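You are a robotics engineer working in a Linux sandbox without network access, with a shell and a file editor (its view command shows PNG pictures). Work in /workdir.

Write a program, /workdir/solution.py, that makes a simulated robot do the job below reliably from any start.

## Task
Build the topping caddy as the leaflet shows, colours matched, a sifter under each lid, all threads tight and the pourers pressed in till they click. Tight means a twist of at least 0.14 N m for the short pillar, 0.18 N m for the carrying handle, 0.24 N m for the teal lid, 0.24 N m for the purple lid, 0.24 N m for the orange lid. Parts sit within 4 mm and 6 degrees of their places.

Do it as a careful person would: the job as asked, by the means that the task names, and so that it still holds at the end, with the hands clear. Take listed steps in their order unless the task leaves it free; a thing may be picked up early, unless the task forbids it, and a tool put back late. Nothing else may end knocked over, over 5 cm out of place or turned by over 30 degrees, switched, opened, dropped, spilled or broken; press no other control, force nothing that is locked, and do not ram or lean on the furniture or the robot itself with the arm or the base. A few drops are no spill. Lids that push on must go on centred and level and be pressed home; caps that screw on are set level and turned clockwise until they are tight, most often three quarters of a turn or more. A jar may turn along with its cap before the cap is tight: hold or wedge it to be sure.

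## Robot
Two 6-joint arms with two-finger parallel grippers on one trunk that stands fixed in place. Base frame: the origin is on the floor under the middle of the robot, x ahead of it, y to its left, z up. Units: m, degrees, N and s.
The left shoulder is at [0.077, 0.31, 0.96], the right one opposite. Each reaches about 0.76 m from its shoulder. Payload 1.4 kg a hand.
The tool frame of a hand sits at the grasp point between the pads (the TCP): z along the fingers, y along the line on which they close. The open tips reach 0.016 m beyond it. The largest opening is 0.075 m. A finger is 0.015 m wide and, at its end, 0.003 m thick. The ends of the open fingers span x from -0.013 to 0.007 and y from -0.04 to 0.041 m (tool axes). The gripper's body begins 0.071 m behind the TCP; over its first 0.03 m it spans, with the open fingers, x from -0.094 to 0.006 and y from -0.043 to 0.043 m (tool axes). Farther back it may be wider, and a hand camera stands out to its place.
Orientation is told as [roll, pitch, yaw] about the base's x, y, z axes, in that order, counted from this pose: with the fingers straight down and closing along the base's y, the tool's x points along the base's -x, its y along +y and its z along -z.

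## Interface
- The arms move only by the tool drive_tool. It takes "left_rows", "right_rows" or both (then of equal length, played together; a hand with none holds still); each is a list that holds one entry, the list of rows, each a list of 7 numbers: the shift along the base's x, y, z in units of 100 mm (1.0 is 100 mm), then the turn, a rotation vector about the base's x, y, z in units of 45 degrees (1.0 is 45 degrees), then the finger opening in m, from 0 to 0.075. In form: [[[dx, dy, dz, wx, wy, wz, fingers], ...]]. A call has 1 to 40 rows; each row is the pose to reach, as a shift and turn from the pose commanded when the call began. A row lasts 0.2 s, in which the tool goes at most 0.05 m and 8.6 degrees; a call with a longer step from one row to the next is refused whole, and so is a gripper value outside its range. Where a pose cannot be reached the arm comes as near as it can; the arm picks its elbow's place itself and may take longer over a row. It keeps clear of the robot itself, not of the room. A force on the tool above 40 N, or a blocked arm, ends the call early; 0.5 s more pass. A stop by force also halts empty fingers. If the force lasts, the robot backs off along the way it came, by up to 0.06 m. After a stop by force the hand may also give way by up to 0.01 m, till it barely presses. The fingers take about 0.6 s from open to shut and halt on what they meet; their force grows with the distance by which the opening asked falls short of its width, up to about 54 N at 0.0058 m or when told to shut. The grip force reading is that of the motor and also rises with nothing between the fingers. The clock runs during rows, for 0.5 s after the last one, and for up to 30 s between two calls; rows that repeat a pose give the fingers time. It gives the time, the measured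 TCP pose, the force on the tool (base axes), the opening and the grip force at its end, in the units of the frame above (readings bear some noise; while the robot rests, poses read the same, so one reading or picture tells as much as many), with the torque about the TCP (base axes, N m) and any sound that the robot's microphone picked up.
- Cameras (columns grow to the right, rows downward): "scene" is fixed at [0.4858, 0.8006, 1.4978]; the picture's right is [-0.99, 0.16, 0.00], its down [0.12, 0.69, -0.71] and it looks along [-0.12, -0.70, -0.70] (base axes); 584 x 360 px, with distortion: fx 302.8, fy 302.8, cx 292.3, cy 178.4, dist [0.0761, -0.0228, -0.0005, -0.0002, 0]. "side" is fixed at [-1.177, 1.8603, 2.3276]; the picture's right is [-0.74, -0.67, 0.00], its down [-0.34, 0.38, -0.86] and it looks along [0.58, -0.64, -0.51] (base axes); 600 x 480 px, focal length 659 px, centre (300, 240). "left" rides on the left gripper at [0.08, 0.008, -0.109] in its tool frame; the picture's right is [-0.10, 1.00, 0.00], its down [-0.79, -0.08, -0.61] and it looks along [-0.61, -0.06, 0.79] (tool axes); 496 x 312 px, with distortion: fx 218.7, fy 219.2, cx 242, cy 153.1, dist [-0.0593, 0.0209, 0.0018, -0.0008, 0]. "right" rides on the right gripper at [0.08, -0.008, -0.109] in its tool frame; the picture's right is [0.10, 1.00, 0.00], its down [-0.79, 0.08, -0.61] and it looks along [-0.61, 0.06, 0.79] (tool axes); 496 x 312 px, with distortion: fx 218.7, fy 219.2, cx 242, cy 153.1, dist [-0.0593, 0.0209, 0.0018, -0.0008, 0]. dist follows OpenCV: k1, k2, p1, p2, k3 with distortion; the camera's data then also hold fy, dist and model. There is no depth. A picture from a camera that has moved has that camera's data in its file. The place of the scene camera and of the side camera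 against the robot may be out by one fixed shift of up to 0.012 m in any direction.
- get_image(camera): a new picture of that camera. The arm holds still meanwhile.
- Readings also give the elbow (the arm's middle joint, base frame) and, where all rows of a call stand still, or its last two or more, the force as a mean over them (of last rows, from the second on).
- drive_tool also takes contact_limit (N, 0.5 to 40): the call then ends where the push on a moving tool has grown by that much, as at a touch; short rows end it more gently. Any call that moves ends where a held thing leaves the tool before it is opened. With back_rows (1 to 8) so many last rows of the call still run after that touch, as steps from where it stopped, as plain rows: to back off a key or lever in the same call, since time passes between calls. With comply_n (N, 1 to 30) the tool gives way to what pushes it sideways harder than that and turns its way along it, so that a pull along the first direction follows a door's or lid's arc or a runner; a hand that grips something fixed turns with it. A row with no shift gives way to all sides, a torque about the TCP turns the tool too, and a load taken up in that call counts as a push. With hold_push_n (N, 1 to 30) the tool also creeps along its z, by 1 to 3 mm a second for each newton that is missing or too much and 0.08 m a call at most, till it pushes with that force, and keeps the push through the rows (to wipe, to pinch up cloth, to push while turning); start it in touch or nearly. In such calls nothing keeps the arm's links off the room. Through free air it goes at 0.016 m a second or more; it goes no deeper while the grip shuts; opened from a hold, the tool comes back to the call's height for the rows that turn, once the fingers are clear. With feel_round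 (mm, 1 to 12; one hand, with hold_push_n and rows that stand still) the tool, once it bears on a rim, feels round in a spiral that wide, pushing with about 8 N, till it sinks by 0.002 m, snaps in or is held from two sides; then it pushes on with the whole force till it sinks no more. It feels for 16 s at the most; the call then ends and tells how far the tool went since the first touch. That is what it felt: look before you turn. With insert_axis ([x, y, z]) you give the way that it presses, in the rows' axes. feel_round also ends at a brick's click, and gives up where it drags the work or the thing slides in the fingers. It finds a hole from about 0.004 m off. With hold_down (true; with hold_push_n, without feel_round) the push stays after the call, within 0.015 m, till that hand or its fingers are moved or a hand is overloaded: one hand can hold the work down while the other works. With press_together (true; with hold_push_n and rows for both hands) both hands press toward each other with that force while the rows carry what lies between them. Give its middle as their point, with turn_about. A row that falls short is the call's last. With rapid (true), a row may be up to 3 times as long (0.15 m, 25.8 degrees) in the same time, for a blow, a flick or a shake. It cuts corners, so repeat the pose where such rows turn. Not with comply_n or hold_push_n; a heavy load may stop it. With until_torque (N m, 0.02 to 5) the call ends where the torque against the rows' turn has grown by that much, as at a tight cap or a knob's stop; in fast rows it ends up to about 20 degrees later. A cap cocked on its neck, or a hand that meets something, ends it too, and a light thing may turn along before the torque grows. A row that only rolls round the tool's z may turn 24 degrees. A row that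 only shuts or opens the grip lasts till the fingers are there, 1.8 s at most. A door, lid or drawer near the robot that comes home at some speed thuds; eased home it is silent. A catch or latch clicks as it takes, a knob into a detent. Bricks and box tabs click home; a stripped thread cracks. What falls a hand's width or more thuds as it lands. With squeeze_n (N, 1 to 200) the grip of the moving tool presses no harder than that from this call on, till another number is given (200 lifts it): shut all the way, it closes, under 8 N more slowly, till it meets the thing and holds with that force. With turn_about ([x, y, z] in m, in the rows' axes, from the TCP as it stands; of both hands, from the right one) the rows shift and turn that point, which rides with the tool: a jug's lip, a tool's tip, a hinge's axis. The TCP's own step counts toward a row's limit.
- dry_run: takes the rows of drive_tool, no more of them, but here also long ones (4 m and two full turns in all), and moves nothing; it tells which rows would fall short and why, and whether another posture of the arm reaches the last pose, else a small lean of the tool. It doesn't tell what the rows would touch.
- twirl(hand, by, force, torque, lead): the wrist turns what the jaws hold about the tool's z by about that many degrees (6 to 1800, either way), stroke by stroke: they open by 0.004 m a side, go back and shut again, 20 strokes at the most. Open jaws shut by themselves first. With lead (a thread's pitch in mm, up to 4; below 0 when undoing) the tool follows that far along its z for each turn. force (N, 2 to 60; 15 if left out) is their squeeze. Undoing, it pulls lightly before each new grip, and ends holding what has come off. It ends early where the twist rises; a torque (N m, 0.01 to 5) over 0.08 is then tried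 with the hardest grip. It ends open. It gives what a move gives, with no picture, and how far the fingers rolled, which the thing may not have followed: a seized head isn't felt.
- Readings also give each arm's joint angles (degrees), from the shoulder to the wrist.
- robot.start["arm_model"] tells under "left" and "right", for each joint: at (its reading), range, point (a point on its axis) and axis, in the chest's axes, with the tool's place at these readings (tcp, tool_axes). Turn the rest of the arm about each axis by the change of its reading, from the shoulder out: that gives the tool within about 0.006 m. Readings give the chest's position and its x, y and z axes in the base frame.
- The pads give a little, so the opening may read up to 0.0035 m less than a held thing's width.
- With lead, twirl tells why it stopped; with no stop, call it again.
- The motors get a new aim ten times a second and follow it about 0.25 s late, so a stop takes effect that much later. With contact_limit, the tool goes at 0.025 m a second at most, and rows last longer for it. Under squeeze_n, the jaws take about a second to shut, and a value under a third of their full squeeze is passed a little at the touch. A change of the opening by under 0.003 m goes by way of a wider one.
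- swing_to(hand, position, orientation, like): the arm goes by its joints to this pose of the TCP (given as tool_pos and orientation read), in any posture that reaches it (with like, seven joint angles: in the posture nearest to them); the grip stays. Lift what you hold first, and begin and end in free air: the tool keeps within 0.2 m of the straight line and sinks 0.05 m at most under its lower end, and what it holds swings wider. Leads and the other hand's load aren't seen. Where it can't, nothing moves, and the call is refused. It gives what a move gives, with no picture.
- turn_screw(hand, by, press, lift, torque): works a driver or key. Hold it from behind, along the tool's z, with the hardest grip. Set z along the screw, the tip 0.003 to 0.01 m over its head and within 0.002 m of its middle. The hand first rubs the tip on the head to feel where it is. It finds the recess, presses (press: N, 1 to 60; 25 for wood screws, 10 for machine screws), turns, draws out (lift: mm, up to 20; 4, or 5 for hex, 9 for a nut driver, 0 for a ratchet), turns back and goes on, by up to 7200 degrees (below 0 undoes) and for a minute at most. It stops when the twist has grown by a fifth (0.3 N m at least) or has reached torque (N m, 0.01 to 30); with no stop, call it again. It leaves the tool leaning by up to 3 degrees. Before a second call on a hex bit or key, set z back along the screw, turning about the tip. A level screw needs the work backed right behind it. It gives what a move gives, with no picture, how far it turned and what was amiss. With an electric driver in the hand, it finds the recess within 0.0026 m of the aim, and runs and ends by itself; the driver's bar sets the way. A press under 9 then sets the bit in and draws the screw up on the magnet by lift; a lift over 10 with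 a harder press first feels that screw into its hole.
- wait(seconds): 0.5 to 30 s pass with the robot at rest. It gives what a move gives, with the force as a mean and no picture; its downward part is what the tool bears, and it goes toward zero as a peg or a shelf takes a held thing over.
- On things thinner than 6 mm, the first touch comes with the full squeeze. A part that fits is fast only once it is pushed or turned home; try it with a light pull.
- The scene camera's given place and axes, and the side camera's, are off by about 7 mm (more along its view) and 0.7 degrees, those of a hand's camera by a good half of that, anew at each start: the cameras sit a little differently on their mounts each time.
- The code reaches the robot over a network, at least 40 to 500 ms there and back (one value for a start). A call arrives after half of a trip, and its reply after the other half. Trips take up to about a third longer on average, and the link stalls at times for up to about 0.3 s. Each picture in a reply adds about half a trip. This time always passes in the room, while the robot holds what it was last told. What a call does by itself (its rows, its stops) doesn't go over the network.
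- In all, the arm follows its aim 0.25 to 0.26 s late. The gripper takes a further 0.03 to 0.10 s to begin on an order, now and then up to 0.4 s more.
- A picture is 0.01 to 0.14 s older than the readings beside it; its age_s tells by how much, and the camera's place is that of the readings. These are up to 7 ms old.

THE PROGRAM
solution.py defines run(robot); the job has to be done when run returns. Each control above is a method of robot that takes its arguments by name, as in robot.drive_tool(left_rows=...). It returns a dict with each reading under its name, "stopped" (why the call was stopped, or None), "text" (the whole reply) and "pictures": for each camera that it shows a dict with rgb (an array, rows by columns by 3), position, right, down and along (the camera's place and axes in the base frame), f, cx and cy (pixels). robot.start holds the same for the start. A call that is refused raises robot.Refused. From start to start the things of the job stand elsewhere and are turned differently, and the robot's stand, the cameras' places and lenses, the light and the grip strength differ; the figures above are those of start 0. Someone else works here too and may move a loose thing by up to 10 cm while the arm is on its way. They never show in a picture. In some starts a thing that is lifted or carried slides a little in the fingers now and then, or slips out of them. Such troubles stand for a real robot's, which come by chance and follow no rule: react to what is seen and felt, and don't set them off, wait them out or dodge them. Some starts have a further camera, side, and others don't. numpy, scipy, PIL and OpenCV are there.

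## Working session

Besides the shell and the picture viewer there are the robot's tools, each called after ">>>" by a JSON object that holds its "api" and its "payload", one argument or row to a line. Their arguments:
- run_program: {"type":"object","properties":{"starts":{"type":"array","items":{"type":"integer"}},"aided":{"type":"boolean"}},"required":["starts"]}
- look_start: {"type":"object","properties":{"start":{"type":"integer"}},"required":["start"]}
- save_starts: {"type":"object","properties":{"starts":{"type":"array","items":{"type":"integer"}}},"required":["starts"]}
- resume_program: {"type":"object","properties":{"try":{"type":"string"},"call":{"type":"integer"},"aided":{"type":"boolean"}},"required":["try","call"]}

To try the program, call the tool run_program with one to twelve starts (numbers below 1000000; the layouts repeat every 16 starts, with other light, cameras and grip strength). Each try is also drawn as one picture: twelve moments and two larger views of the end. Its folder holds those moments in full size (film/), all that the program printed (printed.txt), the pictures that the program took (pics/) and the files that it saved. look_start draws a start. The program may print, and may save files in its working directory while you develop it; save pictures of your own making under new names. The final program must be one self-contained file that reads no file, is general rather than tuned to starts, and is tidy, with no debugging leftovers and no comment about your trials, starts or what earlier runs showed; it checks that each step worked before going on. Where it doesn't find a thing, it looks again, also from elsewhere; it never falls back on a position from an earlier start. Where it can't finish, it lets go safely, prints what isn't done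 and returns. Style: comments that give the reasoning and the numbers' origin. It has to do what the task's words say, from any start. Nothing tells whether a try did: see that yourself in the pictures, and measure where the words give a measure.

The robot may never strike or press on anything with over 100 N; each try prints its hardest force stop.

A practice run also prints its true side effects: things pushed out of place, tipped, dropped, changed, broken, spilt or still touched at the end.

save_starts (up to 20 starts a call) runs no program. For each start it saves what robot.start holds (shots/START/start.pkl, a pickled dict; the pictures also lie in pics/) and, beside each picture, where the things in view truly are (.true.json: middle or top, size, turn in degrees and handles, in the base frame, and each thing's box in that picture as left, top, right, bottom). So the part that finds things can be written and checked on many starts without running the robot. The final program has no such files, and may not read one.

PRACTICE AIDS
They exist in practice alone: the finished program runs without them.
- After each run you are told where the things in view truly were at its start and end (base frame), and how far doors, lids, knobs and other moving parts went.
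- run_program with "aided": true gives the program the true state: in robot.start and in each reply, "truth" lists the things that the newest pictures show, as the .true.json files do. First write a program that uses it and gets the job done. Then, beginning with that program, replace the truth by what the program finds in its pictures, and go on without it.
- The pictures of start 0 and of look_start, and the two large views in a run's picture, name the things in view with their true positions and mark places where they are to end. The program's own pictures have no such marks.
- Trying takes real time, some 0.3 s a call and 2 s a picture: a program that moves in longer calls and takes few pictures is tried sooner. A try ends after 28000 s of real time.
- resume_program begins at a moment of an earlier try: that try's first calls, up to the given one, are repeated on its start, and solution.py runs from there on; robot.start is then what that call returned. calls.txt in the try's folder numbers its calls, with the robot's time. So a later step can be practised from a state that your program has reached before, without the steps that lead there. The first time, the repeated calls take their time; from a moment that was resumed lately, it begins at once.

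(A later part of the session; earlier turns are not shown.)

>>> {"api": "run_program", "payload": {
  "starts": [109,110,111,112,113,114,115,116,117,118,119,120],
  "aided": false
}}

```text
start 109: the program ran to its end; ended at 2076 s after 914 calls; force stops 0; side effects: none; picture: runs/047_start109/film.png
truly, at the start (base frame, m): caddy base middle [0.522, 0.073, 0.757], turned -84.0 degrees; guard plate middle [0.575, 0.357, 0.751], turned -89.0 degrees; green cruet middle [0.69, -0.212, 0.807], turned -95.0 degrees; red cruet middle [0.679, -0.318, 0.807], turned -129.0 degrees; yellow cruet middle [0.668, -0.072, 0.807], turned -85.0 degrees; teal shaker middle [0.436, 0.371, 0.784], turned -82.0 degrees; sifter insert middle [0.339, 0.211, 0.749], turned -92.0 degrees; purple shaker middle [0.444, 0.486, 0.784], turned -83.0 degrees; sifter insert middle [0.336, 0.356, 0.749], turned -71.0 degrees; orange shaker middle [0.427, 0.298, 0.784], turned -69.0 degrees; sifter insert middle [0.366, 0.468, 0.749], turned -44.0 degrees; short pillar middle [0.363, -0.129, 0.768], turned -54.0 degrees; carrying handle middle [0.535, -0.32, 0.813], turned -90.0 degrees; green pourer middle [0.535, -0.26, 0.776], turned -90.0 degrees; red pourer middle [0.535, -0.14, 0.776], turned -90.0 degrees; yellow pourer middle [0.535, -0.2, 0.776], turned -90.0 degrees
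truly, at the end (base frame, m): caddy base middle [0.442, 0.06, 0.757], turned -95.0 degrees; guard plate middle [0.443, 0.06, 0.801], turned -95.0 degrees; green cruet middle [0.501, 0.134, 0.819], turned -59.0 degrees; red cruet middle [0.494, 0.054, 0.819], turned 17.0 degrees; yellow cruet middle [0.486, -0.023, 0.819], turned -73.0 degrees; teal shaker middle [0.399, 0.142, 0.796], turned 52.0 degrees; sifter insert middle [0.392, 0.064, 0.841], turned 77.0 degrees; purple shaker middle [0.392, 0.064, 0.796], turned -15.0 degrees; sifter insert middle [0.382, -0.013, 0.841], turned -102.0 degrees; orange shaker middle [0.382, -0.014, 0.796], turned -55.0 degrees; sifter insert middle [0.399, 0.142, 0.841], turned 27.0 degrees; short pillar middle [0.442, 0.06, 0.793], turned -44.0 degrees; carrying handle middle [0.442, 0.06, 0.879], turned -5.0 degrees; green pourer middle [0.501, 0.134, 0.903], turned -51.0 degrees; red pourer middle [0.494, 0.054, 0.903], turned 28.0 degrees; yellow pourer middle [0.486, -0.023, 0.903], turned -69.0 degrees
the purple shaker slipped out of the fingers; trying again
no safe way for the left arm; trying again
the caddy is built

start 110: the program ran to its end; ended at 1575 s after 766 calls; force stops 0; side effects: none; picture: runs/047_start110/film.png
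truly, at the start (base frame, m): caddy base middle [0.484, 0.078, 0.757], turned -80.0 degrees; guard plate middle [0.57, 0.345, 0.751], turned -90.0 degrees; green cruet middle [0.7, -0.227, 0.807], turned -130.0 degrees; red cruet middle [0.619, -0.297, 0.807], turned -117.0 degrees; yellow cruet middle [0.644, -0.091, 0.807], turned -102.0 degrees; teal shaker middle [0.439, 0.338, 0.784], turned -98.0 degrees; sifter insert middle [0.336, 0.253, 0.749], turned -86.0 degrees; purple shaker middle [0.43, 0.446, 0.784], turned -70.0 degrees; sifter insert middle [0.354, 0.356, 0.749], turned -74.0 degrees; orange shaker middle [0.43, 0.26, 0.784], turned -64.0 degrees; sifter insert middle [0.347, 0.438, 0.749], turned -48.0 degrees; short pillar middle [0.334, -0.128, 0.768], turned -65.0 degrees; carrying handle middle [0.535, -0.32, 0.813], turned -90.0 degrees; green pourer middle [0.535, -0.26, 0.776], turned -90.0 degrees; red pourer middle [0.535, -0.14, 0.776], turned -90.0 degrees; yellow pourer middle [0.535, -0.2, 0.776], turned -90.0 degrees
truly, at the end (base frame, m): caddy base middle [0.435, -0.005, 0.757], turned -108.0 degrees; guard plate middle [0.436, -0.005, 0.801], turned -108.0 degrees; green cruet middle [0.508, 0.053, 0.819], turned -113.0 degrees; red cruet middle [0.483, -0.022, 0.819], turned 51.0 degrees; yellow cruet middle [0.459, -0.095, 0.819], turned -95.0 degrees; teal shaker middle [0.411, 0.085, 0.796], turned -22.0 degrees; sifter insert middle [0.387, 0.011, 0.841], turned 63.0 degrees; purple shaker middle [0.387, 0.011, 0.796], turned 86.0 degrees; sifter insert middle [0.361, -0.063, 0.841], turned -87.0 degrees; orange shaker middle [0.361, -0.063, 0.796], turned -1.0 degrees; sifter insert middle [0.412, 0.085, 0.841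], turned -68.0 degrees; carrying handle middle [0.435, -0.005, 0.879], turned -35.0 degrees; green pourer middle [0.508, 0.053, 0.903], turned -12.0 degrees; red pourer middle [0.483, -0.022, 0.903], turned -97.0 degrees; yellow pourer middle [0.459, -0.095, 0.903], turned -74.0 degrees; teal lid middle [0.411, 0.085, 0.842], turned -84.0 degrees
the caddy is built

start 111: the program ran to its end; ended at 1786 s after 789 calls; force stops 0; side effects: none; picture: runs/047_start111/film.png
truly, at the start (base frame, m): caddy base middle [0.52, 0.058, 0.757], turned -84.0 degrees; guard plate middle [0.592, 0.387, 0.751], turned -95.0 degrees; green cruet middle [0.752, -0.077, 0.807], turned -111.0 degrees; red cruet middle [0.628, -0.32, 0.807], turned -118.0 degrees; yellow cruet middle [0.615, -0.148, 0.807], turned -113.0 degrees; teal shaker middle [0.432, 0.341, 0.784], turned -64.0 degrees; sifter insert middle [0.351, 0.169, 0.749], turned -102.0 degrees; purple shaker middle [0.443, 0.437, 0.784], turned -58.0 degrees; sifter insert middle [0.349, 0.325, 0.749], turned -82.0 degrees; orange shaker middle [0.432, 0.261, 0.784], turned -56.0 degrees; sifter insert middle [0.35, 0.482, 0.749], turned -37.0 degrees; short pillar middle [0.356, -0.161, 0.768], turned -81.0 degrees; carrying handle middle [0.535, -0.32, 0.813], turned -90.0 degrees; green pourer middle [0.535, -0.26, 0.776], turned -90.0 degrees; red pourer middle [0.535, -0.14, 0.776], turned -90.0 degrees; yellow pourer middle [0.535, -0.2, 0.776], turned -90.0 degrees
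truly, at the end (base frame, m): caddy base middle [0.433, 0.008, 0.757], turned -102.0 degrees; guard plate middle [0.432, 0.007, 0.801], turned -103.0 degrees; green cruet middle [0.499, 0.072, 0.819], turned -126.0 degrees; red cruet middle [0.482, -0.003, 0.819], turned 39.0 degrees; yellow cruet middle [0.466, -0.081, 0.819], turned -100.0 degrees; teal shaker middle [0.399, 0.094, 0.796], turned 30.0 degrees; sifter insert middle [0.383, 0.019, 0.841], turned 20.0 degrees; purple shaker middle [0.383, 0.018, 0.796], turned 48.0 degrees; sifter insert middle [0.366, -0.056, 0.841], turned -2.0 degrees; orange shaker middle [0.366, -0.056, 0.796], turned 94.0 degrees; sifter insert middle [0.399, 0.095, 0.841], turned -16.0 degrees; short pillar middle [0.433, 0.008, 0.793], turned -24.0 degrees; carrying handle middle [0.433, 0.008, 0.879], turned -33.0 degrees; green pourer middle [0.499, 0.072, 0.903], turned -55.0 degrees; red pourer middle [0.482, -0.003, 0.903], turned -73.0 degrees; yellow pourer middle [0.466, -0.081, 0.903], turned -73.0 degrees
the caddy is built

start 112: the program ran to its end; ended at 1856 s after 851 calls; force stops 0; side effects: none; picture: runs/047_start112/film.png
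truly, at the start (base frame, m): caddy base middle [0.478, 0.062, 0.757], turned -89.0 degrees; guard plate middle [0.589, 0.401, 0.751], turned -92.0 degrees; green cruet middle [0.737, -0.113, 0.807], turned -141.0 degrees; red cruet middle [0.732, -0.255, 0.807], turned -139.0 degrees; yellow cruet middle [0.621, -0.153, 0.807], turned -144.0 degrees; teal shaker middle [0.45, 0.37, 0.784], turned -66.0 degrees; sifter insert middle [0.342, 0.268, 0.749], turned -85.0 degrees; purple shaker middle [0.449, 0.497, 0.784], turned -83.0 degrees; sifter insert middle [0.349, 0.351, 0.749], turned -70.0 degrees; orange shaker middle [0.423, 0.251, 0.784], turned -62.0 degrees; sifter insert middle [0.371, 0.483, 0.749], turned -46.0 degrees; short pillar middle [0.449, -0.102, 0.768], turned -113.0 degrees; carrying handle middle [0.535, -0.32, 0.813], turned -90.0 degrees; green pourer middle [0.535, -0.26, 0.776], turned -90.0 degrees; red pourer middle [0.535, -0.14, 0.776], turned -90.0 degrees; yellow pourer middle [0.535, -0.2, 0.776], turned -90.0 degrees
truly, at the end (base frame, m): caddy base middle [0.425, -0.009, 0.757], turned -103.0 degrees; guard plate middle [0.426, -0.009, 0.801], turned -103.0 degrees; green cruet middle [0.492, 0.054, 0.819], turned -154.0 degrees; red cruet middle [0.475, -0.021, 0.819], turned -35.0 degrees; yellow cruet middle [0.459, -0.098, 0.819], turned -132.0 degrees; teal shaker middle [0.394, 0.078, 0.796], turned -23.0 degrees; sifter insert middle [0.394, 0.078, 0.841], turned -61.0 degrees; purple shaker middle [0.376, 0.003, 0.796], turned -5.0 degrees; sifter insert middle [0.376, 0.003, 0.841], turned -50.0 degrees; orange shaker middle [0.356, -0.073, 0.796], turned -21.0 degrees; sifter insert middle [0.356, -0.073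, 0.841], turned -114.0 degrees; short pillar middle [0.425, -0.009, 0.793], turned -102.0 degrees; carrying handle middle [0.425, -0.009, 0.879], turned -40.0 degrees; green pourer middle [0.492, 0.054, 0.903], turned -56.0 degrees; red pourer middle [0.475, -0.021, 0.903], turned -97.0 degrees; yellow pourer middle [0.459, -0.098, 0.903], turned -75.0 degrees
the purple shaker has slid in the fingers; trying again
the purple lid is not where it was; trying again
the caddy is built

start 113: the program ran to its end; ended at 569 s after 261 calls; force stops 0; side effects: none; picture: runs/047_start113/film.png
truly, at the start (base frame, m): caddy base middle [0.513, 0.073, 0.757], turned -94.0 degrees; guard plate middle [0.595, 0.353, 0.751], turned -102.0 degrees; green cruet middle [0.616, -0.225, 0.807], turned -117.0 degrees; red cruet middle [0.632, -0.351, 0.807], turned -82.0 degrees; yellow cruet middle [0.673, -0.06, 0.807], turned -86.0 degrees; teal shaker middle [0.43, 0.373, 0.784], turned -73.0 degrees; sifter insert middle [0.336, 0.276, 0.749], turned -91.0 degrees; purple shaker middle [0.428, 0.464, 0.784], turned -95.0 degrees; sifter insert middle [0.345, 0.343, 0.749], turned -82.0 degrees; orange shaker middle [0.418, 0.255, 0.784], turned -80.0 degrees; sifter insert middle [0.354, 0.454, 0.749], turned -67.0 degrees; short pillar middle [0.432, -0.108, 0.768], turned -56.0 degrees; carrying handle middle [0.535, -0.32, 0.813], turned -90.0 degrees; green pourer middle [0.535, -0.26, 0.776], turned -90.0 degrees; red pourer middle [0.535, -0.14, 0.776], turned -90.0 degrees; yellow pourer middle [0.535, -0.2, 0.776], turned -90.0 degrees
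truly, at the end (base frame, m): caddy base middle [0.422, -0.013, 0.757], turned -102.0 degrees; guard plate middle [0.57, 0.284, 0.751], turned -102.0 degrees; green cruet middle [0.616, -0.225, 0.807], turned -117.0 degrees; red cruet middle [0.632, -0.351, 0.807], turned -82.0 degrees; yellow cruet middle [0.673, -0.06, 0.807], turned -86.0 degrees; teal shaker middle [0.43, 0.373, 0.784], turned -73.0 degrees; sifter insert middle [0.336, 0.276, 0.749], turned -91.0 degrees; purple shaker middle [0.428, 0.464, 0.784], turned -95.0 degrees; sifter insert middle [0.345, 0.343, 0.749], turned -82.0 degrees; orange shaker middle [0.418, 0.255, 0.784], turned -80.0 degrees; sifter insert middle [0.354, 0.454, 0.749], turned -67.0 degrees; short pillar middle [0.422, -0.013, 0.793], turned -37.0 degrees; carrying handle middle [0.535, -0.32, 0.813], turned -90.0 degrees; green pourer middle [0.535, -0.26, 0.776], turned -90.0 degrees; red pourer middle [0.535, -0.14, 0.776], turned -90.0 degrees; yellow pourer middle [0.535, -0.2, 0.776], turned -90.0 degrees
the fingers closed to 0 mm on the plate; trying again
the fingers closed to 0 mm on the plate; trying again
the fingers closed to 0 mm on the plate; trying again
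the fingers closed to 0 mm on the plate; trying again
the fingers closed to 0 mm on the plate; trying again
the fingers closed to 0 mm on the plate; trying again
the fingers closed to 0 mm on the plate; trying again
giving up: the fingers closed to 0 mm on the plate
not done or not checked: plate, handle, red cruet, green cruet, yellow cruet, red pourer, green pourer, yellow pourer, purple shaker, orange shaker, teal shaker, sifter 1, sifter 2, sifter 3, purple lid, orange lid, teal lid

start 114: the program ran to its end; ended at 1780 s after 849 calls; force stops 0; side effects: none; picture: runs/047_start114/film.png
truly, at the start (base frame, m): caddy base middle [0.498, 0.074, 0.757], turned -106.0 degrees; guard plate middle [0.595, 0.382, 0.751], turned -89.0 degrees; green cruet middle [0.635, -0.225, 0.807], turned -134.0 degrees; red cruet middle [0.733, -0.268, 0.807], turned -112.0 degrees; yellow cruet middle [0.622, -0.125, 0.807], turned -127.0 degrees; teal shaker middle [0.454, 0.342, 0.784], turned -66.0 degrees; sifter insert middle [0.347, 0.252, 0.749], turned -101.0 degrees; purple shaker middle [0.455, 0.497, 0.784], turned -71.0 degrees; sifter insert middle [0.346, 0.35, 0.749], turned -58.0 degrees; orange shaker middle [0.423, 0.265, 0.784], turned -69.0 degrees; sifter insert middle [0.373, 0.464, 0.749], turned -47.0 degrees; short pillar middle [0.331, -0.119, 0.768], turned -54.0 degrees; carrying handle middle [0.535, -0.32, 0.813], turned -90.0 degrees; green pourer middle [0.535, -0.26, 0.776], turned -90.0 degrees; red pourer middle [0.535, -0.14, 0.776], turned -90.0 degrees; yellow pourer middle [0.535, -0.2, 0.776], turned -90.0 degrees
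truly, at the end (base frame, m): caddy base middle [0.431, 0.02, 0.757], turned -99.0 degrees; guard plate middle [0.431, 0.019, 0.801], turned -99.0 degrees; green cruet middle [0.494, 0.087, 0.819], turned -84.0 degrees; red cruet middle [0.48, 0.01, 0.819], turned -19.0 degrees; yellow cruet middle [0.468, -0.067, 0.819], turned -138.0 degrees; teal shaker middle [0.394, 0.105, 0.796], turned 44.0 degrees; sifter insert middle [0.38, 0.028, 0.841], turned 56.0 degrees; purple shaker middle [0.381, 0.027, 0.796], turned 82.0 degrees; sifter insert middle [0.367, -0.049, 0.841], turned -86.0 degrees; orange shaker middle [0.367, -0.049, 0.796], turned -29.0 degrees; sifter insert middle [0.394, 0.106, 0.841], turned -49.0 degrees; short pillar middle [0.431, 0.02, 0.793], turned -19.0 degrees; carrying handle middle [0.431, 0.02, 0.879], turned -37.0 degrees; green pourer middle [0.494, 0.087, 0.903], turned -54.0 degrees; red pourer middle [0.48, 0.01, 0.903], turned -88.0 degrees; yellow pourer middle [0.468, -0.067, 0.903], turned -72.0 degrees
the yellow cruet has slid in the fingers; trying again
the teal shaker has slid in the fingers; trying again
the caddy is built

start 115: the program ran to its end; ended at 1655 s after 829 calls; force stops 0; side effects: none; picture: runs/047_start115/film.png
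truly, at the start (base frame, m): caddy base middle [0.544, 0.056, 0.757], turned -96.0 degrees; guard plate middle [0.605, 0.382, 0.751], turned -102.0 degrees; green cruet middle [0.719, -0.193, 0.807], turned -79.0 degrees; red cruet middle [0.686, -0.305, 0.807], turned -125.0 degrees; yellow cruet middle [0.641, -0.134, 0.807], turned -110.0 degrees; teal shaker middle [0.427, 0.346, 0.784], turned -64.0 degrees; sifter insert middle [0.381, 0.177, 0.749], turned -104.0 degrees; purple shaker middle [0.431, 0.43, 0.784], turned -56.0 degrees; sifter insert middle [0.353, 0.35, 0.749], turned -70.0 degrees; orange shaker middle [0.44, 0.252, 0.784], turned -34.0 degrees; sifter insert middle [0.352, 0.443, 0.749], turned -52.0 degrees; short pillar middle [0.363, -0.129, 0.768], turned -117.0 degrees; carrying handle middle [0.535, -0.32, 0.813], turned -90.0 degrees; green pourer middle [0.535, -0.26, 0.776], turned -90.0 degrees; red pourer middle [0.535, -0.14, 0.776], turned -90.0 degrees; yellow pourer middle [0.535, -0.2, 0.776], turned -90.0 degrees
truly, at the end (base frame, m): caddy base middle [0.427, 0.009, 0.757], turned -100.0 degrees; guard plate middle [0.428, 0.009, 0.801], turned -100.0 degrees; green cruet middle [0.492, 0.077, 0.819], turned -69.0 degrees; red cruet middle [0.477, -0.001, 0.819], turned 15.0 degrees; yellow cruet middle [0.464, -0.077, 0.819], turned -101.0 degrees; teal shaker middle [0.389, 0.096, 0.796], turned -25.0 degrees; sifter insert middle [0.376, 0.02, 0.841], turned 88.0 degrees; purple shaker middle [0.376, 0.019, 0.796], turned 105.0 degrees; sifter insert middle [0.363, -0.057, 0.841], turned -88.0 degrees; orange shaker middle [0.362, -0.058, 0.796], turned 21.0 degrees; sifter insert middle [0.389, 0.095, 0.841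], turned -70.0 degrees; short pillar middle [0.427, 0.009, 0.793], turned -67.0 degrees; carrying handle middle [0.427, 0.009, 0.879], turned -34.0 degrees; green pourer middle [0.492, 0.077, 0.903], turned -54.0 degrees; red pourer middle [0.477, -0.001, 0.903], turned -73.0 degrees; yellow pourer middle [0.464, -0.077, 0.903], turned -74.0 degrees
the caddy is built

start 116: the program ran to its end; ended at 1679 s after 779 calls; force stops 0; side effects: none; picture: runs/047_start116/film.png
truly, at the start (base frame, m): caddy base middle [0.478, 0.076, 0.757], turned -89.0 degrees; guard plate middle [0.604, 0.366, 0.751], turned -95.0 degrees; green cruet middle [0.629, -0.234, 0.807], turned -107.0 degrees; red cruet middle [0.746, -0.199, 0.807], turned -98.0 degrees; yellow cruet middle [0.67, -0.054, 0.807], turned -109.0 degrees; teal shaker middle [0.443, 0.371, 0.784], turned -62.0 degrees; sifter insert middle [0.341, 0.209, 0.749], turned -100.0 degrees; purple shaker middle [0.43, 0.472, 0.784], turned -62.0 degrees; sifter insert middle [0.359, 0.339, 0.749], turned -62.0 degrees; orange shaker middle [0.428, 0.25, 0.784], turned -69.0 degrees; sifter insert middle [0.343, 0.42, 0.749], turned -61.0 degrees; short pillar middle [0.371, -0.129, 0.768], turned -57.0 degrees; carrying handle middle [0.535, -0.32, 0.813], turned -90.0 degrees; green pourer middle [0.535, -0.26, 0.776], turned -90.0 degrees; red pourer middle [0.535, -0.14, 0.776], turned -90.0 degrees; yellow pourer middle [0.535, -0.2, 0.776], turned -90.0 degrees
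truly, at the end (base frame, m): caddy base middle [0.425, -0.025, 0.757], turned -106.0 degrees; guard plate middle [0.426, -0.025, 0.801], turned -106.0 degrees; green cruet middle [0.497, 0.037, 0.819], turned -30.0 degrees; red cruet middle [0.474, -0.038, 0.819], turned 8.0 degrees; yellow cruet middle [0.452, -0.115, 0.819], turned -103.0 degrees; teal shaker middle [0.398, 0.065, 0.796], turned 30.0 degrees; sifter insert middle [0.377, -0.01, 0.841], turned 56.0 degrees; purple shaker middle [0.377, -0.011, 0.796], turned 82.0 degrees; sifter insert middle [0.354, -0.084, 0.841], turned -64.0 degrees; orange shaker middle [0.354, -0.084, 0.796], turned 8.0 degrees; sifter insert middle [0.399, 0.064, 0.841], turned -59.0 degrees; carrying handle middle [0.425, -0.025, 0.879], turned -52.0 degrees; green pourer middle [0.497, 0.037, 0.903], turned -56.0 degrees; red pourer middle [0.474, -0.038, 0.903], turned 171.0 degrees; yellow pourer middle [0.452, -0.115, 0.903], turned -77.0 degrees; teal lid middle [0.398, 0.065, 0.842], turned -74.0 degrees
the caddy is built

start 117: the program ran to its end; ended at 1617 s after 808 calls; force stops 0; side effects: none; picture: runs/047_start117/film.png
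truly, at the start (base frame, m): caddy base middle [0.552, 0.107, 0.757], turned -94.0 degrees; guard plate middle [0.593, 0.452, 0.751], turned -83.0 degrees; green cruet middle [0.61, -0.173, 0.807], turned -95.0 degrees; red cruet middle [0.675, -0.268, 0.807], turned -104.0 degrees; yellow cruet middle [0.637, -0.089, 0.807], turned -102.0 degrees; teal shaker middle [0.446, 0.388, 0.784], turned -85.0 degrees; sifter insert middle [0.465, 0.282, 0.749], turned -90.0 degrees; purple shaker middle [0.441, 0.506, 0.784], turned -57.0 degrees; sifter insert middle [0.404, 0.317, 0.749], turned -91.0 degrees; orange shaker middle [0.398, 0.214, 0.784], turned -86.0 degrees; sifter insert middle [0.351, 0.468, 0.749], turned -32.0 degrees; short pillar middle [0.475, -0.064, 0.768], turned -82.0 degrees; carrying handle middle [0.535, -0.27, 0.813], turned -90.0 degrees; green pourer middle [0.535, -0.21, 0.776], turned -90.0 degrees; red pourer middle [0.535, -0.09, 0.776], turned -90.0 degrees; yellow pourer middle [0.535, -0.15, 0.776], turned -90.0 degrees
truly, at the end (base frame, m): caddy base middle [0.42, 0.015, 0.757], turned -102.0 degrees; guard plate middle [0.42, 0.016, 0.801], turned -102.0 degrees; green cruet middle [0.486, 0.079, 0.819], turned -65.0 degrees; red cruet middle [0.469, 0.005, 0.819], turned 44.0 degrees; yellow cruet middle [0.453, -0.072, 0.819], turned -93.0 degrees; teal shaker middle [0.388, 0.103, 0.796], turned 0.0 degrees; sifter insert middle [0.371, 0.027, 0.841], turned 32.0 degrees; purple shaker middle [0.371, 0.027, 0.796], turned 63.0 degrees; sifter insert middle [0.351, -0.05, 0.841], turned -129.0 degrees; orange shaker middle [0.351, -0.05, 0.796], turned -34.0 degrees; sifter insert middle [0.388, 0.103, 0.841],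 turned -42.0 degrees; short pillar middle [0.42, 0.015, 0.793], turned -66.0 degrees; carrying handle middle [0.42, 0.015, 0.879], turned -41.0 degrees; green pourer middle [0.486, 0.079, 0.903], turned -59.0 degrees; red pourer middle [0.469, 0.005, 0.903], turned -114.0 degrees; yellow pourer middle [0.453, -0.072, 0.903], turned -77.0 degrees
the caddy is built

start 118: the program ran to its end; ended at 1608 s after 817 calls; force stops 0; side effects: none; picture: runs/047_start118/film.png
truly, at the start (base frame, m): caddy base middle [0.509, 0.08, 0.757], turned -94.0 degrees; guard plate middle [0.615, 0.353, 0.751], turned -100.0 degrees; green cruet middle [0.634, -0.236, 0.807], turned -87.0 degrees; red cruet middle [0.604, -0.367, 0.807], turned -145.0 degrees; yellow cruet middle [0.66, -0.137, 0.807], turned -86.0 degrees; teal shaker middle [0.438, 0.367, 0.784], turned -47.0 degrees; sifter insert middle [0.376, 0.258, 0.749], turned -102.0 degrees; purple shaker middle [0.43, 0.476, 0.784], turned -67.0 degrees; sifter insert middle [0.344, 0.335, 0.749], turned -65.0 degrees; orange shaker middle [0.452, 0.271, 0.784], turned -61.0 degrees; sifter insert middle [0.345, 0.464, 0.749], turned -60.0 degrees; short pillar middle [0.421, -0.101, 0.768], turned -58.0 degrees; carrying handle middle [0.535, -0.32, 0.813], turned -90.0 degrees; green pourer middle [0.535, -0.26, 0.776], turned -90.0 degrees; red pourer middle [0.535, -0.14, 0.776], turned -90.0 degrees; yellow pourer middle [0.535, -0.2, 0.776], turned -90.0 degrees
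truly, at the end (base frame, m): caddy base middle [0.426, -0.008, 0.757], turned -103.0 degrees; guard plate middle [0.426, -0.009, 0.801], turned -103.0 degrees; green cruet middle [0.493, 0.056, 0.819], turned -9.0 degrees; red cruet middle [0.476, -0.02, 0.819], turned 23.0 degrees; yellow cruet middle [0.458, -0.097, 0.819], turned -75.0 degrees; teal shaker middle [0.393, 0.08, 0.796], turned 68.0 degrees; sifter insert middle [0.376, 0.003, 0.841], turned -10.0 degrees; purple shaker middle [0.375, 0.003, 0.796], turned 21.0 degrees; sifter insert middle [0.357, -0.073, 0.841], turned -122.0 degrees; orange shaker middle [0.357, -0.073, 0.796], turned -52.0 degrees; sifter insert middle [0.393, 0.079, 0.841], turned -42.0 degrees; carrying handle middle [0.426, -0.008, 0.879], turned -33.0 degrees; green pourer middle [0.493, 0.056, 0.903], turned -55.0 degrees; red pourer middle [0.476, -0.02, 0.903], turned -106.0 degrees; yellow pourer middle [0.458, -0.097, 0.903], turned -75.0 degrees; teal lid middle [0.393, 0.08, 0.842], turned 31.0 degrees
the purple lid is not where it was; trying again
the caddy is built

start 119: the program ran to its end; ended at 1914 s after 833 calls; force stops 0; side effects: none; picture: runs/047_start119/film.png
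truly, at the start (base frame, m): caddy base middle [0.544, 0.068, 0.757], turned -107.0 degrees; guard plate middle [0.624, 0.365, 0.751], turned -88.0 degrees; green cruet middle [0.617, -0.211, 0.807], turned -108.0 degrees; red cruet middle [0.632, -0.334, 0.807], turned -95.0 degrees; yellow cruet middle [0.647, -0.129, 0.807], turned -108.0 degrees; teal shaker middle [0.458, 0.353, 0.784], turned -95.0 degrees; sifter insert middle [0.349, 0.22, 0.749], turned -73.0 degrees; purple shaker middle [0.463, 0.426, 0.784], turned -75.0 degrees; sifter insert middle [0.345, 0.304, 0.749], turned -67.0 degrees; orange shaker middle [0.438, 0.278, 0.784], turned -52.0 degrees; sifter insert middle [0.37, 0.443, 0.749], turned -28.0 degrees; short pillar middle [0.366, -0.156, 0.768], turned -59.0 degrees; carrying handle middle [0.535, -0.32, 0.813], turned -90.0 degrees; green pourer middle [0.535, -0.26, 0.776], turned -90.0 degrees; red pourer middle [0.535, -0.14, 0.776], turned -90.0 degrees; yellow pourer middle [0.535, -0.2, 0.776], turned -90.0 degrees
truly, at the end (base frame, m): caddy base middle [0.432, 0.011, 0.757], turned -103.0 degrees; guard plate middle [0.433, 0.011, 0.801], turned -103.0 degrees; green cruet middle [0.499, 0.075, 0.819], turned -35.0 degrees; red cruet middle [0.481, 0.001, 0.819], turned 63.0 degrees; yellow cruet middle [0.464, -0.077, 0.819], turned -97.0 degrees; teal shaker middle [0.4, 0.099, 0.796], turned 65.0 degrees; sifter insert middle [0.383, 0.023, 0.841], turned 25.0 degrees; purple shaker middle [0.383, 0.023, 0.796], turned 23.0 degrees; sifter insert middle [0.364, -0.051, 0.841], turned -58.0 degrees; orange shaker middle [0.364, -0.052, 0.796], turned 4.0 degrees; sifter insert middle [0.401, 0.1, 0.841], turned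 41.0 degrees; short pillar middle [0.432, 0.011, 0.793], turned 2.0 degrees; carrying handle middle [0.432, 0.011, 0.879], turned -35.0 degrees; green pourer middle [0.499, 0.075, 0.903], turned -54.0 degrees; red pourer middle [0.481, 0.001, 0.903], turned -73.0 degrees; yellow pourer middle [0.464, -0.077, 0.903], turned -74.0 degrees
the caddy is built

start 120: the program ran to its end; ended at 1726 s after 857 calls; force stops 0; side effects: none; picture: runs/047_start120/film.png
truly, at the start (base frame, m): caddy base middle [0.494, 0.07, 0.757], turned -110.0 degrees; guard plate middle [0.578, 0.355, 0.751], turned -87.0 degrees; green cruet middle [0.684, -0.219, 0.807], turned -134.0 degrees; red cruet middle [0.649, -0.297, 0.807], turned -107.0 degrees; yellow cruet middle [0.645, -0.127, 0.807], turned -106.0 degrees; teal shaker middle [0.446, 0.375, 0.784], turned -90.0 degrees; sifter insert middle [0.345, 0.254, 0.749], turned -99.0 degrees; purple shaker middle [0.43, 0.45, 0.784], turned -70.0 degrees; sifter insert middle [0.349, 0.324, 0.749], turned -47.0 degrees; orange shaker middle [0.435, 0.286, 0.784], turned -73.0 degrees; sifter insert middle [0.353, 0.436, 0.749], turned -33.0 degrees; short pillar middle [0.436, -0.101, 0.768], turned -96.0 degrees; carrying handle middle [0.535, -0.32, 0.813], turned -90.0 degrees; green pourer middle [0.535, -0.26, 0.776], turned -90.0 degrees; red pourer middle [0.535, -0.14, 0.776], turned -90.0 degrees; yellow pourer middle [0.535, -0.2, 0.776], turned -90.0 degrees
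truly, at the end (base frame, m): caddy base middle [0.42, -0.036, 0.757], turned -104.0 degrees; guard plate middle [0.419, -0.036, 0.801], turned -104.0 degrees; green cruet middle [0.487, 0.027, 0.819], turned -134.0 degrees; red cruet middle [0.472, -0.047, 0.819], turned 52.0 degrees; yellow cruet middle [0.45, -0.125, 0.819], turned -98.0 degrees; teal shaker middle [0.389, 0.052, 0.796], turned 73.0 degrees; sifter insert middle [0.37, -0.023, 0.841], turned -11.0 degrees; purple shaker middle [0.37, -0.023, 0.796], turned 8.0 degrees; sifter insert middle [0.351, -0.1, 0.841], turned -47.0 degrees; orange shaker middle [0.351, -0.101, 0.796], turned -12.0 degrees; sifter insert middle [0.389, 0.052, 0.841], turned 39.0 degrees; short pillar middle [0.42, -0.036, 0.793], turned -90.0 degrees; carrying handle middle [0.42, -0.036, 0.879], turned -29.0 degrees; green pourer middle [0.487, 0.027, 0.903], turned -57.0 degrees; red pourer middle [0.472, -0.047, 0.903], turned 170.0 degrees; yellow pourer middle [0.45, -0.125, 0.903], turned -78.0 degrees
the plate slipped out of the fingers; trying again
the handle has slid in the fingers; trying again
the caddy is built
```

```bash
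cd /workdir; ls; ls runs | tail -30; cat runs/047_start113/printed.txt; diff -q solution.py runs/047_start109/solution.py; wc -l src/*.py; ls runs/047_start113 runs/047_start113/pics | head -80
```

```text
__pycache__
dev
mont.py
pics
runs
shots
solution.py
src
src_v1
src_v2
src_v3
src_v4
src_v5
src_v6
src_v7
src_v8
start0
tr.py
v
044_start92
044_start93
044_start94
044_start95
044_start96
045_start100
045_start101
045_start102
045_start103
045_start104
045_start105
045_start106
045_start107
045_start108
045_start97
045_start98
045_start99
046_start103
047_start109
047_start110
047_start111
047_start112
047_start113
047_start114
047_start115
047_start116
047_start117
047_start118
047_start119
047_start120
the fingers closed to 0 mm on the plate; trying again
the fingers closed to 0 mm on the plate; trying again
the fingers closed to 0 mm on the plate; trying again
the fingers closed to 0 mm on the plate; trying again
the fingers closed to 0 mm on the plate; trying again
the fingers closed to 0 mm on the plate; trying again
the fingers closed to 0 mm on the plate; trying again
giving up: the fingers closed to 0 mm on the plate
not done or not checked: plate, handle, red cruet, green cruet, yellow cruet, red pourer, green pourer, yellow pourer, purple shaker, orange shaker, teal shaker, sifter 1, sifter 2, sifter 3, purple lid, orange lid, teal lid
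   143 src/a_math.py
   317 src/b_shapes.py
   116 src/c_belief.py
   207 src/d_arm.py
   302 src/e_view.py
   306 src/f_bench.py
   271 src/g_motion.py
   597 src/h_skills.py
   372 src/i_job.py
  2631 total
runs/047_start113:
calls.txt
film
film.png
pics
printed.txt
solution.py

runs/047_start113/pics:
000_left.json
000_left.png
000_right.json
000_right.png
000_scene.json
000_scene.png
000_side.json
000_side.png
005_left.json
005_left.png
007_left.json
007_left.png
010_left.json
010_left.png
012_left.json
012_left.png
015_left.json
015_left.png
019_right.json
019_right.png
021_right.json
021_right.png
024_right.json
024_right.png
026_right.json
026_right.png
029_right.json
029_right.png
031_right.json
031_right.png
034_right.json
034_right.png
036_right.json
036_right.png
039_right.json
039_right.png
043_left.json
043_left.png
045_left.json
045_left.png
048_left.json
048_left.png
052_left.json
052_left.png
059_left.json
059_left.png
062_right.json
062_right.png
148_left.json
148_left.png
150_left.json
150_left.png
158_left.json
158_left.png
167_left.json
167_left.png
170_left.json
170_left.png
171_left.json
171_left.png
180_right.json
180_right.png
183_left.json
183_left.png
187_left.json
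187_left.png
197_right.json
197_right.png
199_left.json
199_left.png
204_left.json
```

```bash
cd /workdir; cat src/f_bench.py
```

```text
# --------------------------------------------------------------------- bench

RACK_FLOOR = TABLE + 6 * MM
RACK = Shape('rack', 140, 20, None, 0, [box((-136, 136), (-21, 21), (0, 20))], 180)
LEAFLET = Hull([(x, y, z) for y in (40, 600) for x, z in ((735, 740), (1000, 740), (885, 1040), (1000, 1040))], 100)
LOOSE = spread(25, 0.3, 0.2, 12)    # a standing part whose place is not known yet
PROPPED = spread(25, 8, 8, 8)       # and one that may rest on something else


def stances(part):
    """The tilts at which a part is sought, and the doubt for each. A tall one that has fallen may lie or lean;
    a wide one may have an edge on something."""
    if part.fallen and part.shape.height > 3 * part.shape.radius:
        return [(0, LOOSE), (90 * DEG, spread(25, 1.5, 3, 6)), (25 * DEG, PROPPED), (68 * DEG, PROPPED)]
    return [(0, PROPPED if part.fallen and part.shape in (BASE, PLATE) else LOOSE)]


def on_bench(P):
    return (P[:, 0] > 0.27) & (P[:, 0] < 0.81) & (np.abs(P[:, 1]) < 0.65) & (LEAFLET.distance(P) > 20 * MM)


class Bench:
    """What is known of the parts and the arms, kept up to date by looking."""

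    def __init__(self, robot):
        self.robot, self.belief = robot, Belief()
        self.arms = self.left, self.right = [Arm(self.belief, side, robot.start) for side in ('left', 'right')]

        def parts(kind, colours, shape, foot=TABLE):
            return {c: Part(self.belief, f'{c} {kind}', shape(c), foot) for c in colours}

        self.base, self.plate = Part(self.belief, 'base', BASE), Part(self.belief, 'plate', PLATE)
        self.pillar, self.handle = Part(self.belief, 'pillar', PILLAR), Part(self.belief, 'handle', HANDLE, RACK_FLOOR)
        self.cruets, self.pourers = parts('cruet', OILS, cruet_shape), parts('pourer', OILS, pourer_shape, RACK_FLOOR)
        self.shakers, self.lids = parts('shaker', SPICES, shaker_shape), parts('lid', SPICES, lid_shape)
        self.sifters = [Part(self.belief, f'sifter {i}', SIFTER) for i in (1, 2, 3)]
        self.rack = Part(self.belief, 'rack', RACK)
        self.seen = set()       # the parts that have been seen since something last happened to them
        self.trial = Frame(self.belief, None, pose(), np.zeros(6))
        # Large and clear things come first: once found, they cannot be mistaken for the others.
        self.parts = [self.base, self.plate, *self.cruets.values(), *self.shakers.values(), self.handle,
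                      *self.lids.values(), *self.pourers.values(), *self.sifters, self.pillar]

    def other(self, arm):
        return self.right if arm is self.left else self.left

    def things(self):
        return [p for p in self.parts + [self.rack] if p.bottom().known]

    def family(self, part):
        """A part and all that is built on it."""
        return [part] + [p for child in self.parts if child.parent is part for p in self.family(child)]

    def missing(self):
        return [p for p in self.parts if not p.known]

    def shows(self, part):
        return not self.seen.isdisjoint(self.family(part))

    def lose(self, part):
        """A part has got away. It will be sought, first of all below where it was."""
        part.put(None, upright(np.r_[part.middle()[:2], TABLE], yaw_of(part.world())), LOOSE)
        part.seat, part.known, part.fallen = None, False, True

    def unsettle(self, part):
        """Something has shifted unnoticed: this part, or one that it is built on."""
        if part.parent is None:
            self.belief.loosen(part.slot, spread(4, 4, 3, 2) if part.fallen else spread(4, 0, 0, 2))
        elif part is self.plate and part.parent is self.base:
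            self.belief.loosen(part.slot, spread(0, 0, 0, 2))
        elif not part.fast or part.parent in self.arms:
            self.belief.loosen(part.slot, spread(1.5, 1.5, 2, 5), part.local[:3, :3])
        if isinstance(part.parent, Part):
            self.unsettle(part.parent)

    def covariance(self, frame, other):
        J = frame.relative_jacobian(other)
        return J @ self.belief.cov @ J.T

    def screens(self, arm):
        """All that may hide something from this arm's camera, by its owner."""
        def screen(solid, T, margin):
            return solid, inverse(T), apply(T, solid.centre), solid.size, margin

        screens = {p: [screen(p.shape, p.world(), 0.7 * MM)] for p in self.things()}
        for hand in self.arms:
            margin = (1.5 if hand is arm else 4) * MM
            screens[hand] = [screen(s, hand.world() @ T, margin) for s, T in hand_solids(hand.side, hand.width)
                             if hand is not arm or s not in CAMERA_HULLS]
        return screens

    def snap(self, arm):
        picture = self.robot.get_image(camera=arm.side)['pictures'][arm.side]
        arm.note_picture(picture)
        view = View(picture, arm.camera, arm.whites)
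        view.screens = self.screens(arm)
        return view

    def lay_on(self, view, part, gloss):
        """Fits a part's outline to the picture, without believing it yet."""
        cov = self.covariance(part, view.camera)
        return view.fit(part.shape.edges, part.shape.size, part.world(), cov, view.before(part), gloss)

    def believe(self, view, frame, fit):
        self.belief.correct(frame.relative_jacobian(view.camera), fit.before, fit.nudge, fit.after)
        view.screens = self.screens(view.camera.parent)

    def measure_mount(self, arm, view):
        """The fingers are a known shape at a known place, so they tell how the camera sits."""
        edges = finger_edges(arm.width)
        fit = view.fit(lambda eye: edges, 0.1, arm.world(), self.covariance(arm, arm.camera), [])
        if fit.share > 0.6:
            self.believe(view, arm, fit)

    def try_slid(self, view, part, fit):
        """The sides of a part that has slid down in the fingers still agree, so that has to be tried as well."""
        unslid = self.belief.cov.copy()
        part.parent.allow_slip(10)
        if (slid := self.lay_on(view, part, GLOSS)).share > fit.share + 0.1:
            self.note('slid', part, fit, slid)  # DEV
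            return slid
        self.belief.cov = unslid
        return fit

    def try_leaning(self, view, jar, fit):
        """A jar that has fallen into its hole in the plate may lean there, deep in it or only just."""
        least, best = max(fit.share + 0.08, 0.75), (fit, jar.local, self.belief.cov.copy())
        for yaw, depth in product(np.arange(0, 360, 30) * DEG, (6 * MM, 33 * MM)):
            T = pose(jar.seat.at + Z * jar.seat.entry, tilted(yaw, 19 * DEG)) @ pose(-Z * depth, rot(-Z * yaw))
            jar.put(self.base, T, spread(2, 5, 4, 5))
            leaning = self.lay_on(view, jar, GLOSS)
            self.note('guess', view, jar, leaning, jar.world())  # DEV
            if leaning.matched > 30 and leaning.share > least and leaning.surprise() < 4:
                least, best = leaning.share, (leaning, T, self.belief.cov.copy())
        fit, jar.local, self.belief.cov = best
        return fit

    def measure(self, view, part):
        """True if the part is where it was expected, False if it is not, None if the picture cannot tell."""
        # Until a second sighting has confirmed it, a part has to show its true colours.
        gloss, enough = (GLOSS, 0.66) if part.sightings > 1 else (0.0, part.shape.sure - 0.15)

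        def agrees():
            return fit.share > enough and fit.tint > 0.15 and fit.surprise() < 5

        fit = self.lay_on(view, part, gloss)
        if part.parent in self.arms and 0 < fit.share < 0.9:
            fit = self.try_slid(view, part, fit)
        elif part.fallen and part.parent is self.base and part.shape.kind in JARS and fit.share < 0.9:
            fit = self.try_leaning(view, part, fit)
        if fit.share > max(enough, 0.75) and fit.matched > 30 and fit.surprise() >= 5:      # too clear to be chance
            self.note('unsettle', part, fit)  # DEV
            self.unsettle(part)
            fit = self.lay_on(view, part, gloss)
        if agrees() and length(fit.nudge[3:5]) > 1.5 * DEG:
            # The filter is linear: after a large step it must start again from where it has got to.
            self.believe(view, part, Fit(fit.nudge, fit.before, fit.before))
            fit = self.lay_on(view, part, gloss)
        self.note('measure', view, part, fit)  # DEV
        if fit.shown < 15:
            return None
        if agrees():
            self.believe(view, part, fit)
            return True
        return None if enough - 0.1 < fit.share < enough and fit.surprise() < 5 else False

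    def floors(self, part, tilt):
        """The heights at which a part may rest, each with a test of the places that have room for it there.
        One that has toppled may reach over low things."""
        def gaps(P, things):
            return np.min([np.ones(len(P))] + [p.gaps(P) for p in things if p is not part], 0)

        def free(P, but=None):
            others = [p for p in self.things() if p.parent is None and p is not but
                      and (not tilt or p.shape.height > 40 * MM)]
            return on_bench(P) & (gaps(P, others) > min(part.shape.radius, 0.08) - 8 * MM)

        if part.foot == RACK_FLOOR:
            yield RACK_FLOOR, lambda P: free(P, self.rack) & ((gaps(P, [self.rack]) < 5 * MM) | (not self.rack.known))
        if part.foot == TABLE or self.rack.known:
            yield TABLE, free
        if part.sightings and part.bottom() is not self.base and self.base.known:     # it may have fallen on the caddy
            deck = self.plate if self.plate.seat else self.base
            built = set(self.family(self.base)) - {self.base, deck}
            yield (deck.world()[2, 3] + deck.shape.anchor,
                   lambda P: (gaps(P, [deck]) <= 0) & (gaps(P, built) > part.shape.radius / 2))

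    def candidates(self, view, part, tilt, prior):
        """The poses with about that tilt at which a part shows clearly in the picture, each with its fit."""
        shape, screens, eye = part.shape, view.before(part), view.camera.world()[:3, 3]
        propped = 0 < tilt < 90 * DEG
        # Seen end on, a leaning jar looks like the lid of its colour.
        twins = [view.screens[p][0] for p in self.things()
                 if propped and p.shape.material == shape.material and p.parent is None]
        guesses = [guess for floor, free in self.floors(part, tilt) for guess in
                   view.guesses(shape, tilt, floor, lambda P: free(P) & ~hidden(twins, eye, 2 * P - eye), screens)]
        for guess in guesses:
            # The guess is a place in the picture, so it is the camera's height and tilt that are in doubt.
            self.trial.put(None, guess, prior)
            cov = self.covariance(self.trial, view.camera)
            ray = unit(apply(guess, Z * shape.anchor) - eye)
            H = np.c_[np.eye(3) - np.outer(ray, ray), np.zeros((3, 3))]
            cov -= cov @ H.T @ np.linalg.solve(H @ cov @ H.T + (0.002 + shape.radius / 25) ** 2 * np.eye(3), H @ cov)
            for turn in (-20 * DEG, 0, 20 * DEG) if shape is PILLAR and not tilt else (0,):
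                T = turned(guess, guess[:3, 3], Z * turn)
                fit = view.fit(shape.edges, shape.size, T, cov, screens)
                whole = 0 if shape is SIFTER else len(view.outline(shape.edges, T, [])[0])
                self.note('guess', view, part, fit, T)  # DEV
                if fit.share > shape.sure + 0.1 * propped and fit.matched > max(20, 0.4 * whole):
                    yield fit, T, prior

    def find(self, view, part):
        """Searches the whole picture for a part that is somewhere on the bench."""
        if part is self.base and self.plate.seat:
            return self.find_covered(view)
        found = []
        for tilt, prior in stances(part):
            if not found or tilt == 90 * DEG:
                found += self.candidates(view, part, tilt, prior)
        if found:
            fit, T, prior = max(found, key=lambda candidate: candidate[0].share)
            part.put(None, T, prior)
            part.sightings, part.misses = 1, 0
            self.believe_found(view, part, fit)
        return bool(found)

    def find_covered(self, view):
        """Once the plate hides the base, the caddy is sought by its top part, and turned till the plate fits."""
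        base, top, found = self.base, self.handle if self.handle.seat else self.plate, []
        before = base.local

        def fit_at(T, known=True):
            base.put(None, T, spread(6, 0.3, 0.2, 6))
            base.known = known
            view.screens = self.screens(view.camera.parent)
            return self.lay_on(view, self.plate, 0.0)

        for guess in view.guesses(top.shape, 0, top.world()[2, 3], on_bench, view.before(top)):
            for turn in np.arange(-84, 85, 12) * DEG:
                T = upright(np.r_[guess[:2, 3], TABLE], yaw_of(before) + turn)
                if (fit := fit_at(T)).share > PLATE.sure and fit.matched > 80:
                    found.append((fit.share, T))
        if found:
            self.believe(view, self.plate, fit_at(max(found, key=lambda candidate: candidate[0])[1]))
            base.sightings, base.misses = 2, 0
        else:
            fit_at(before, known=False)
        return bool(found)

    def place_rack(self):
        """The rack is fixed, and runs under the four parts that stand in it."""
        racked = [self.handle, *self.pourers.values()]
        if not self.rack.known and all(p.known and p.sightings > 1 for p in racked):
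            P = np.array([p.world()[:3, 3] for p in racked])
            run = np.linalg.svd(P - P.mean(0))[2][0]
            self.rack.put(None, upright(np.r_[P.mean(0)[:2], TABLE], np.arctan2(run[1], run[0])), np.zeros(6))
            self.rack.known = True

    def believe_found(self, view, part, fit):
        """The fit began from a narrower guess than the filter's: only what the picture added counts."""
        added = np.linalg.inv(fit.after) - np.linalg.inv(fit.before)
        before = self.covariance(part, view.camera) + view.bias(part.world(), part.shape.size)
        after = np.linalg.inv(np.linalg.inv(before) + added)
        part.known = True
        self.believe(view, part, Fit(after @ np.linalg.solve(fit.after, fit.nudge), before, after))

    def lookalikes(self, part):
        """The larger parts of which a piece could be taken for this one."""
        larger = [self.base] + [jars[c] for jars, tops in ((self.cruets, self.pourers), (self.shakers, self.lids))
                                for c in tops if tops[c] is part]
        return [p for p in larger if p is not part]

    def look(self, arm, chief=()):
        """Takes a picture and brings all in it up to date. Gives what `measure` told of each part.
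        The `chief` parts come last, when the others have told where the camera is."""
        view = self.snap(arm)
        if not arm.held and np.trace(self.covariance(arm, arm.camera)[:3, :3]) > (0.3 * MM) ** 2:
            self.measure_mount(arm, view)
        seen = {}
        for part in sorted((p for p in self.parts if p.bottom().known), key=lambda p: p in chief):
            near = length(part.middle() - view.camera.world()[:3, 3]) < 0.5
            if part in chief or near and view.pixels(part.middle())[1]:
                seen[part] = self.measure(view, part)
        for part, verdict in seen.items():
            verdict = any(seen.get(p) for p in self.family(part)) or verdict
            if verdict is not None:
                part.sightings, part.misses = part.sightings + verdict, 0 if verdict else part.misses + 1
            if part.parent is None and part.misses > min(part.sightings - 1, 2):
                part.known = False      # it was moved, or something else was taken for it
        for part in self.missing():
            if all(p.known for p in self.lookalikes(part)) and self.find(view, part):
                seen[part] = True
        for shaker in self.shakers.values():
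            T, shape = shaker.world(), shaker.shape
            lies_open = shape.kind == 'shaker' and tilt_of(T) > LYING and not shaker.parent
            if seen.get(shaker) and lies_open and view.reversed(shape, T, view.before(shaker)):
                shaker.put(None, turned(T, shaker.middle(), Z * np.pi), spread(3, 1.5, 3, 3))
        self.seen.update(part for part in seen if seen[part])
        self.place_rack()
        self.note('look', view, seen)  # DEV
        return seen

    def note(self, *what):  # DEV
        pass  # DEV
```

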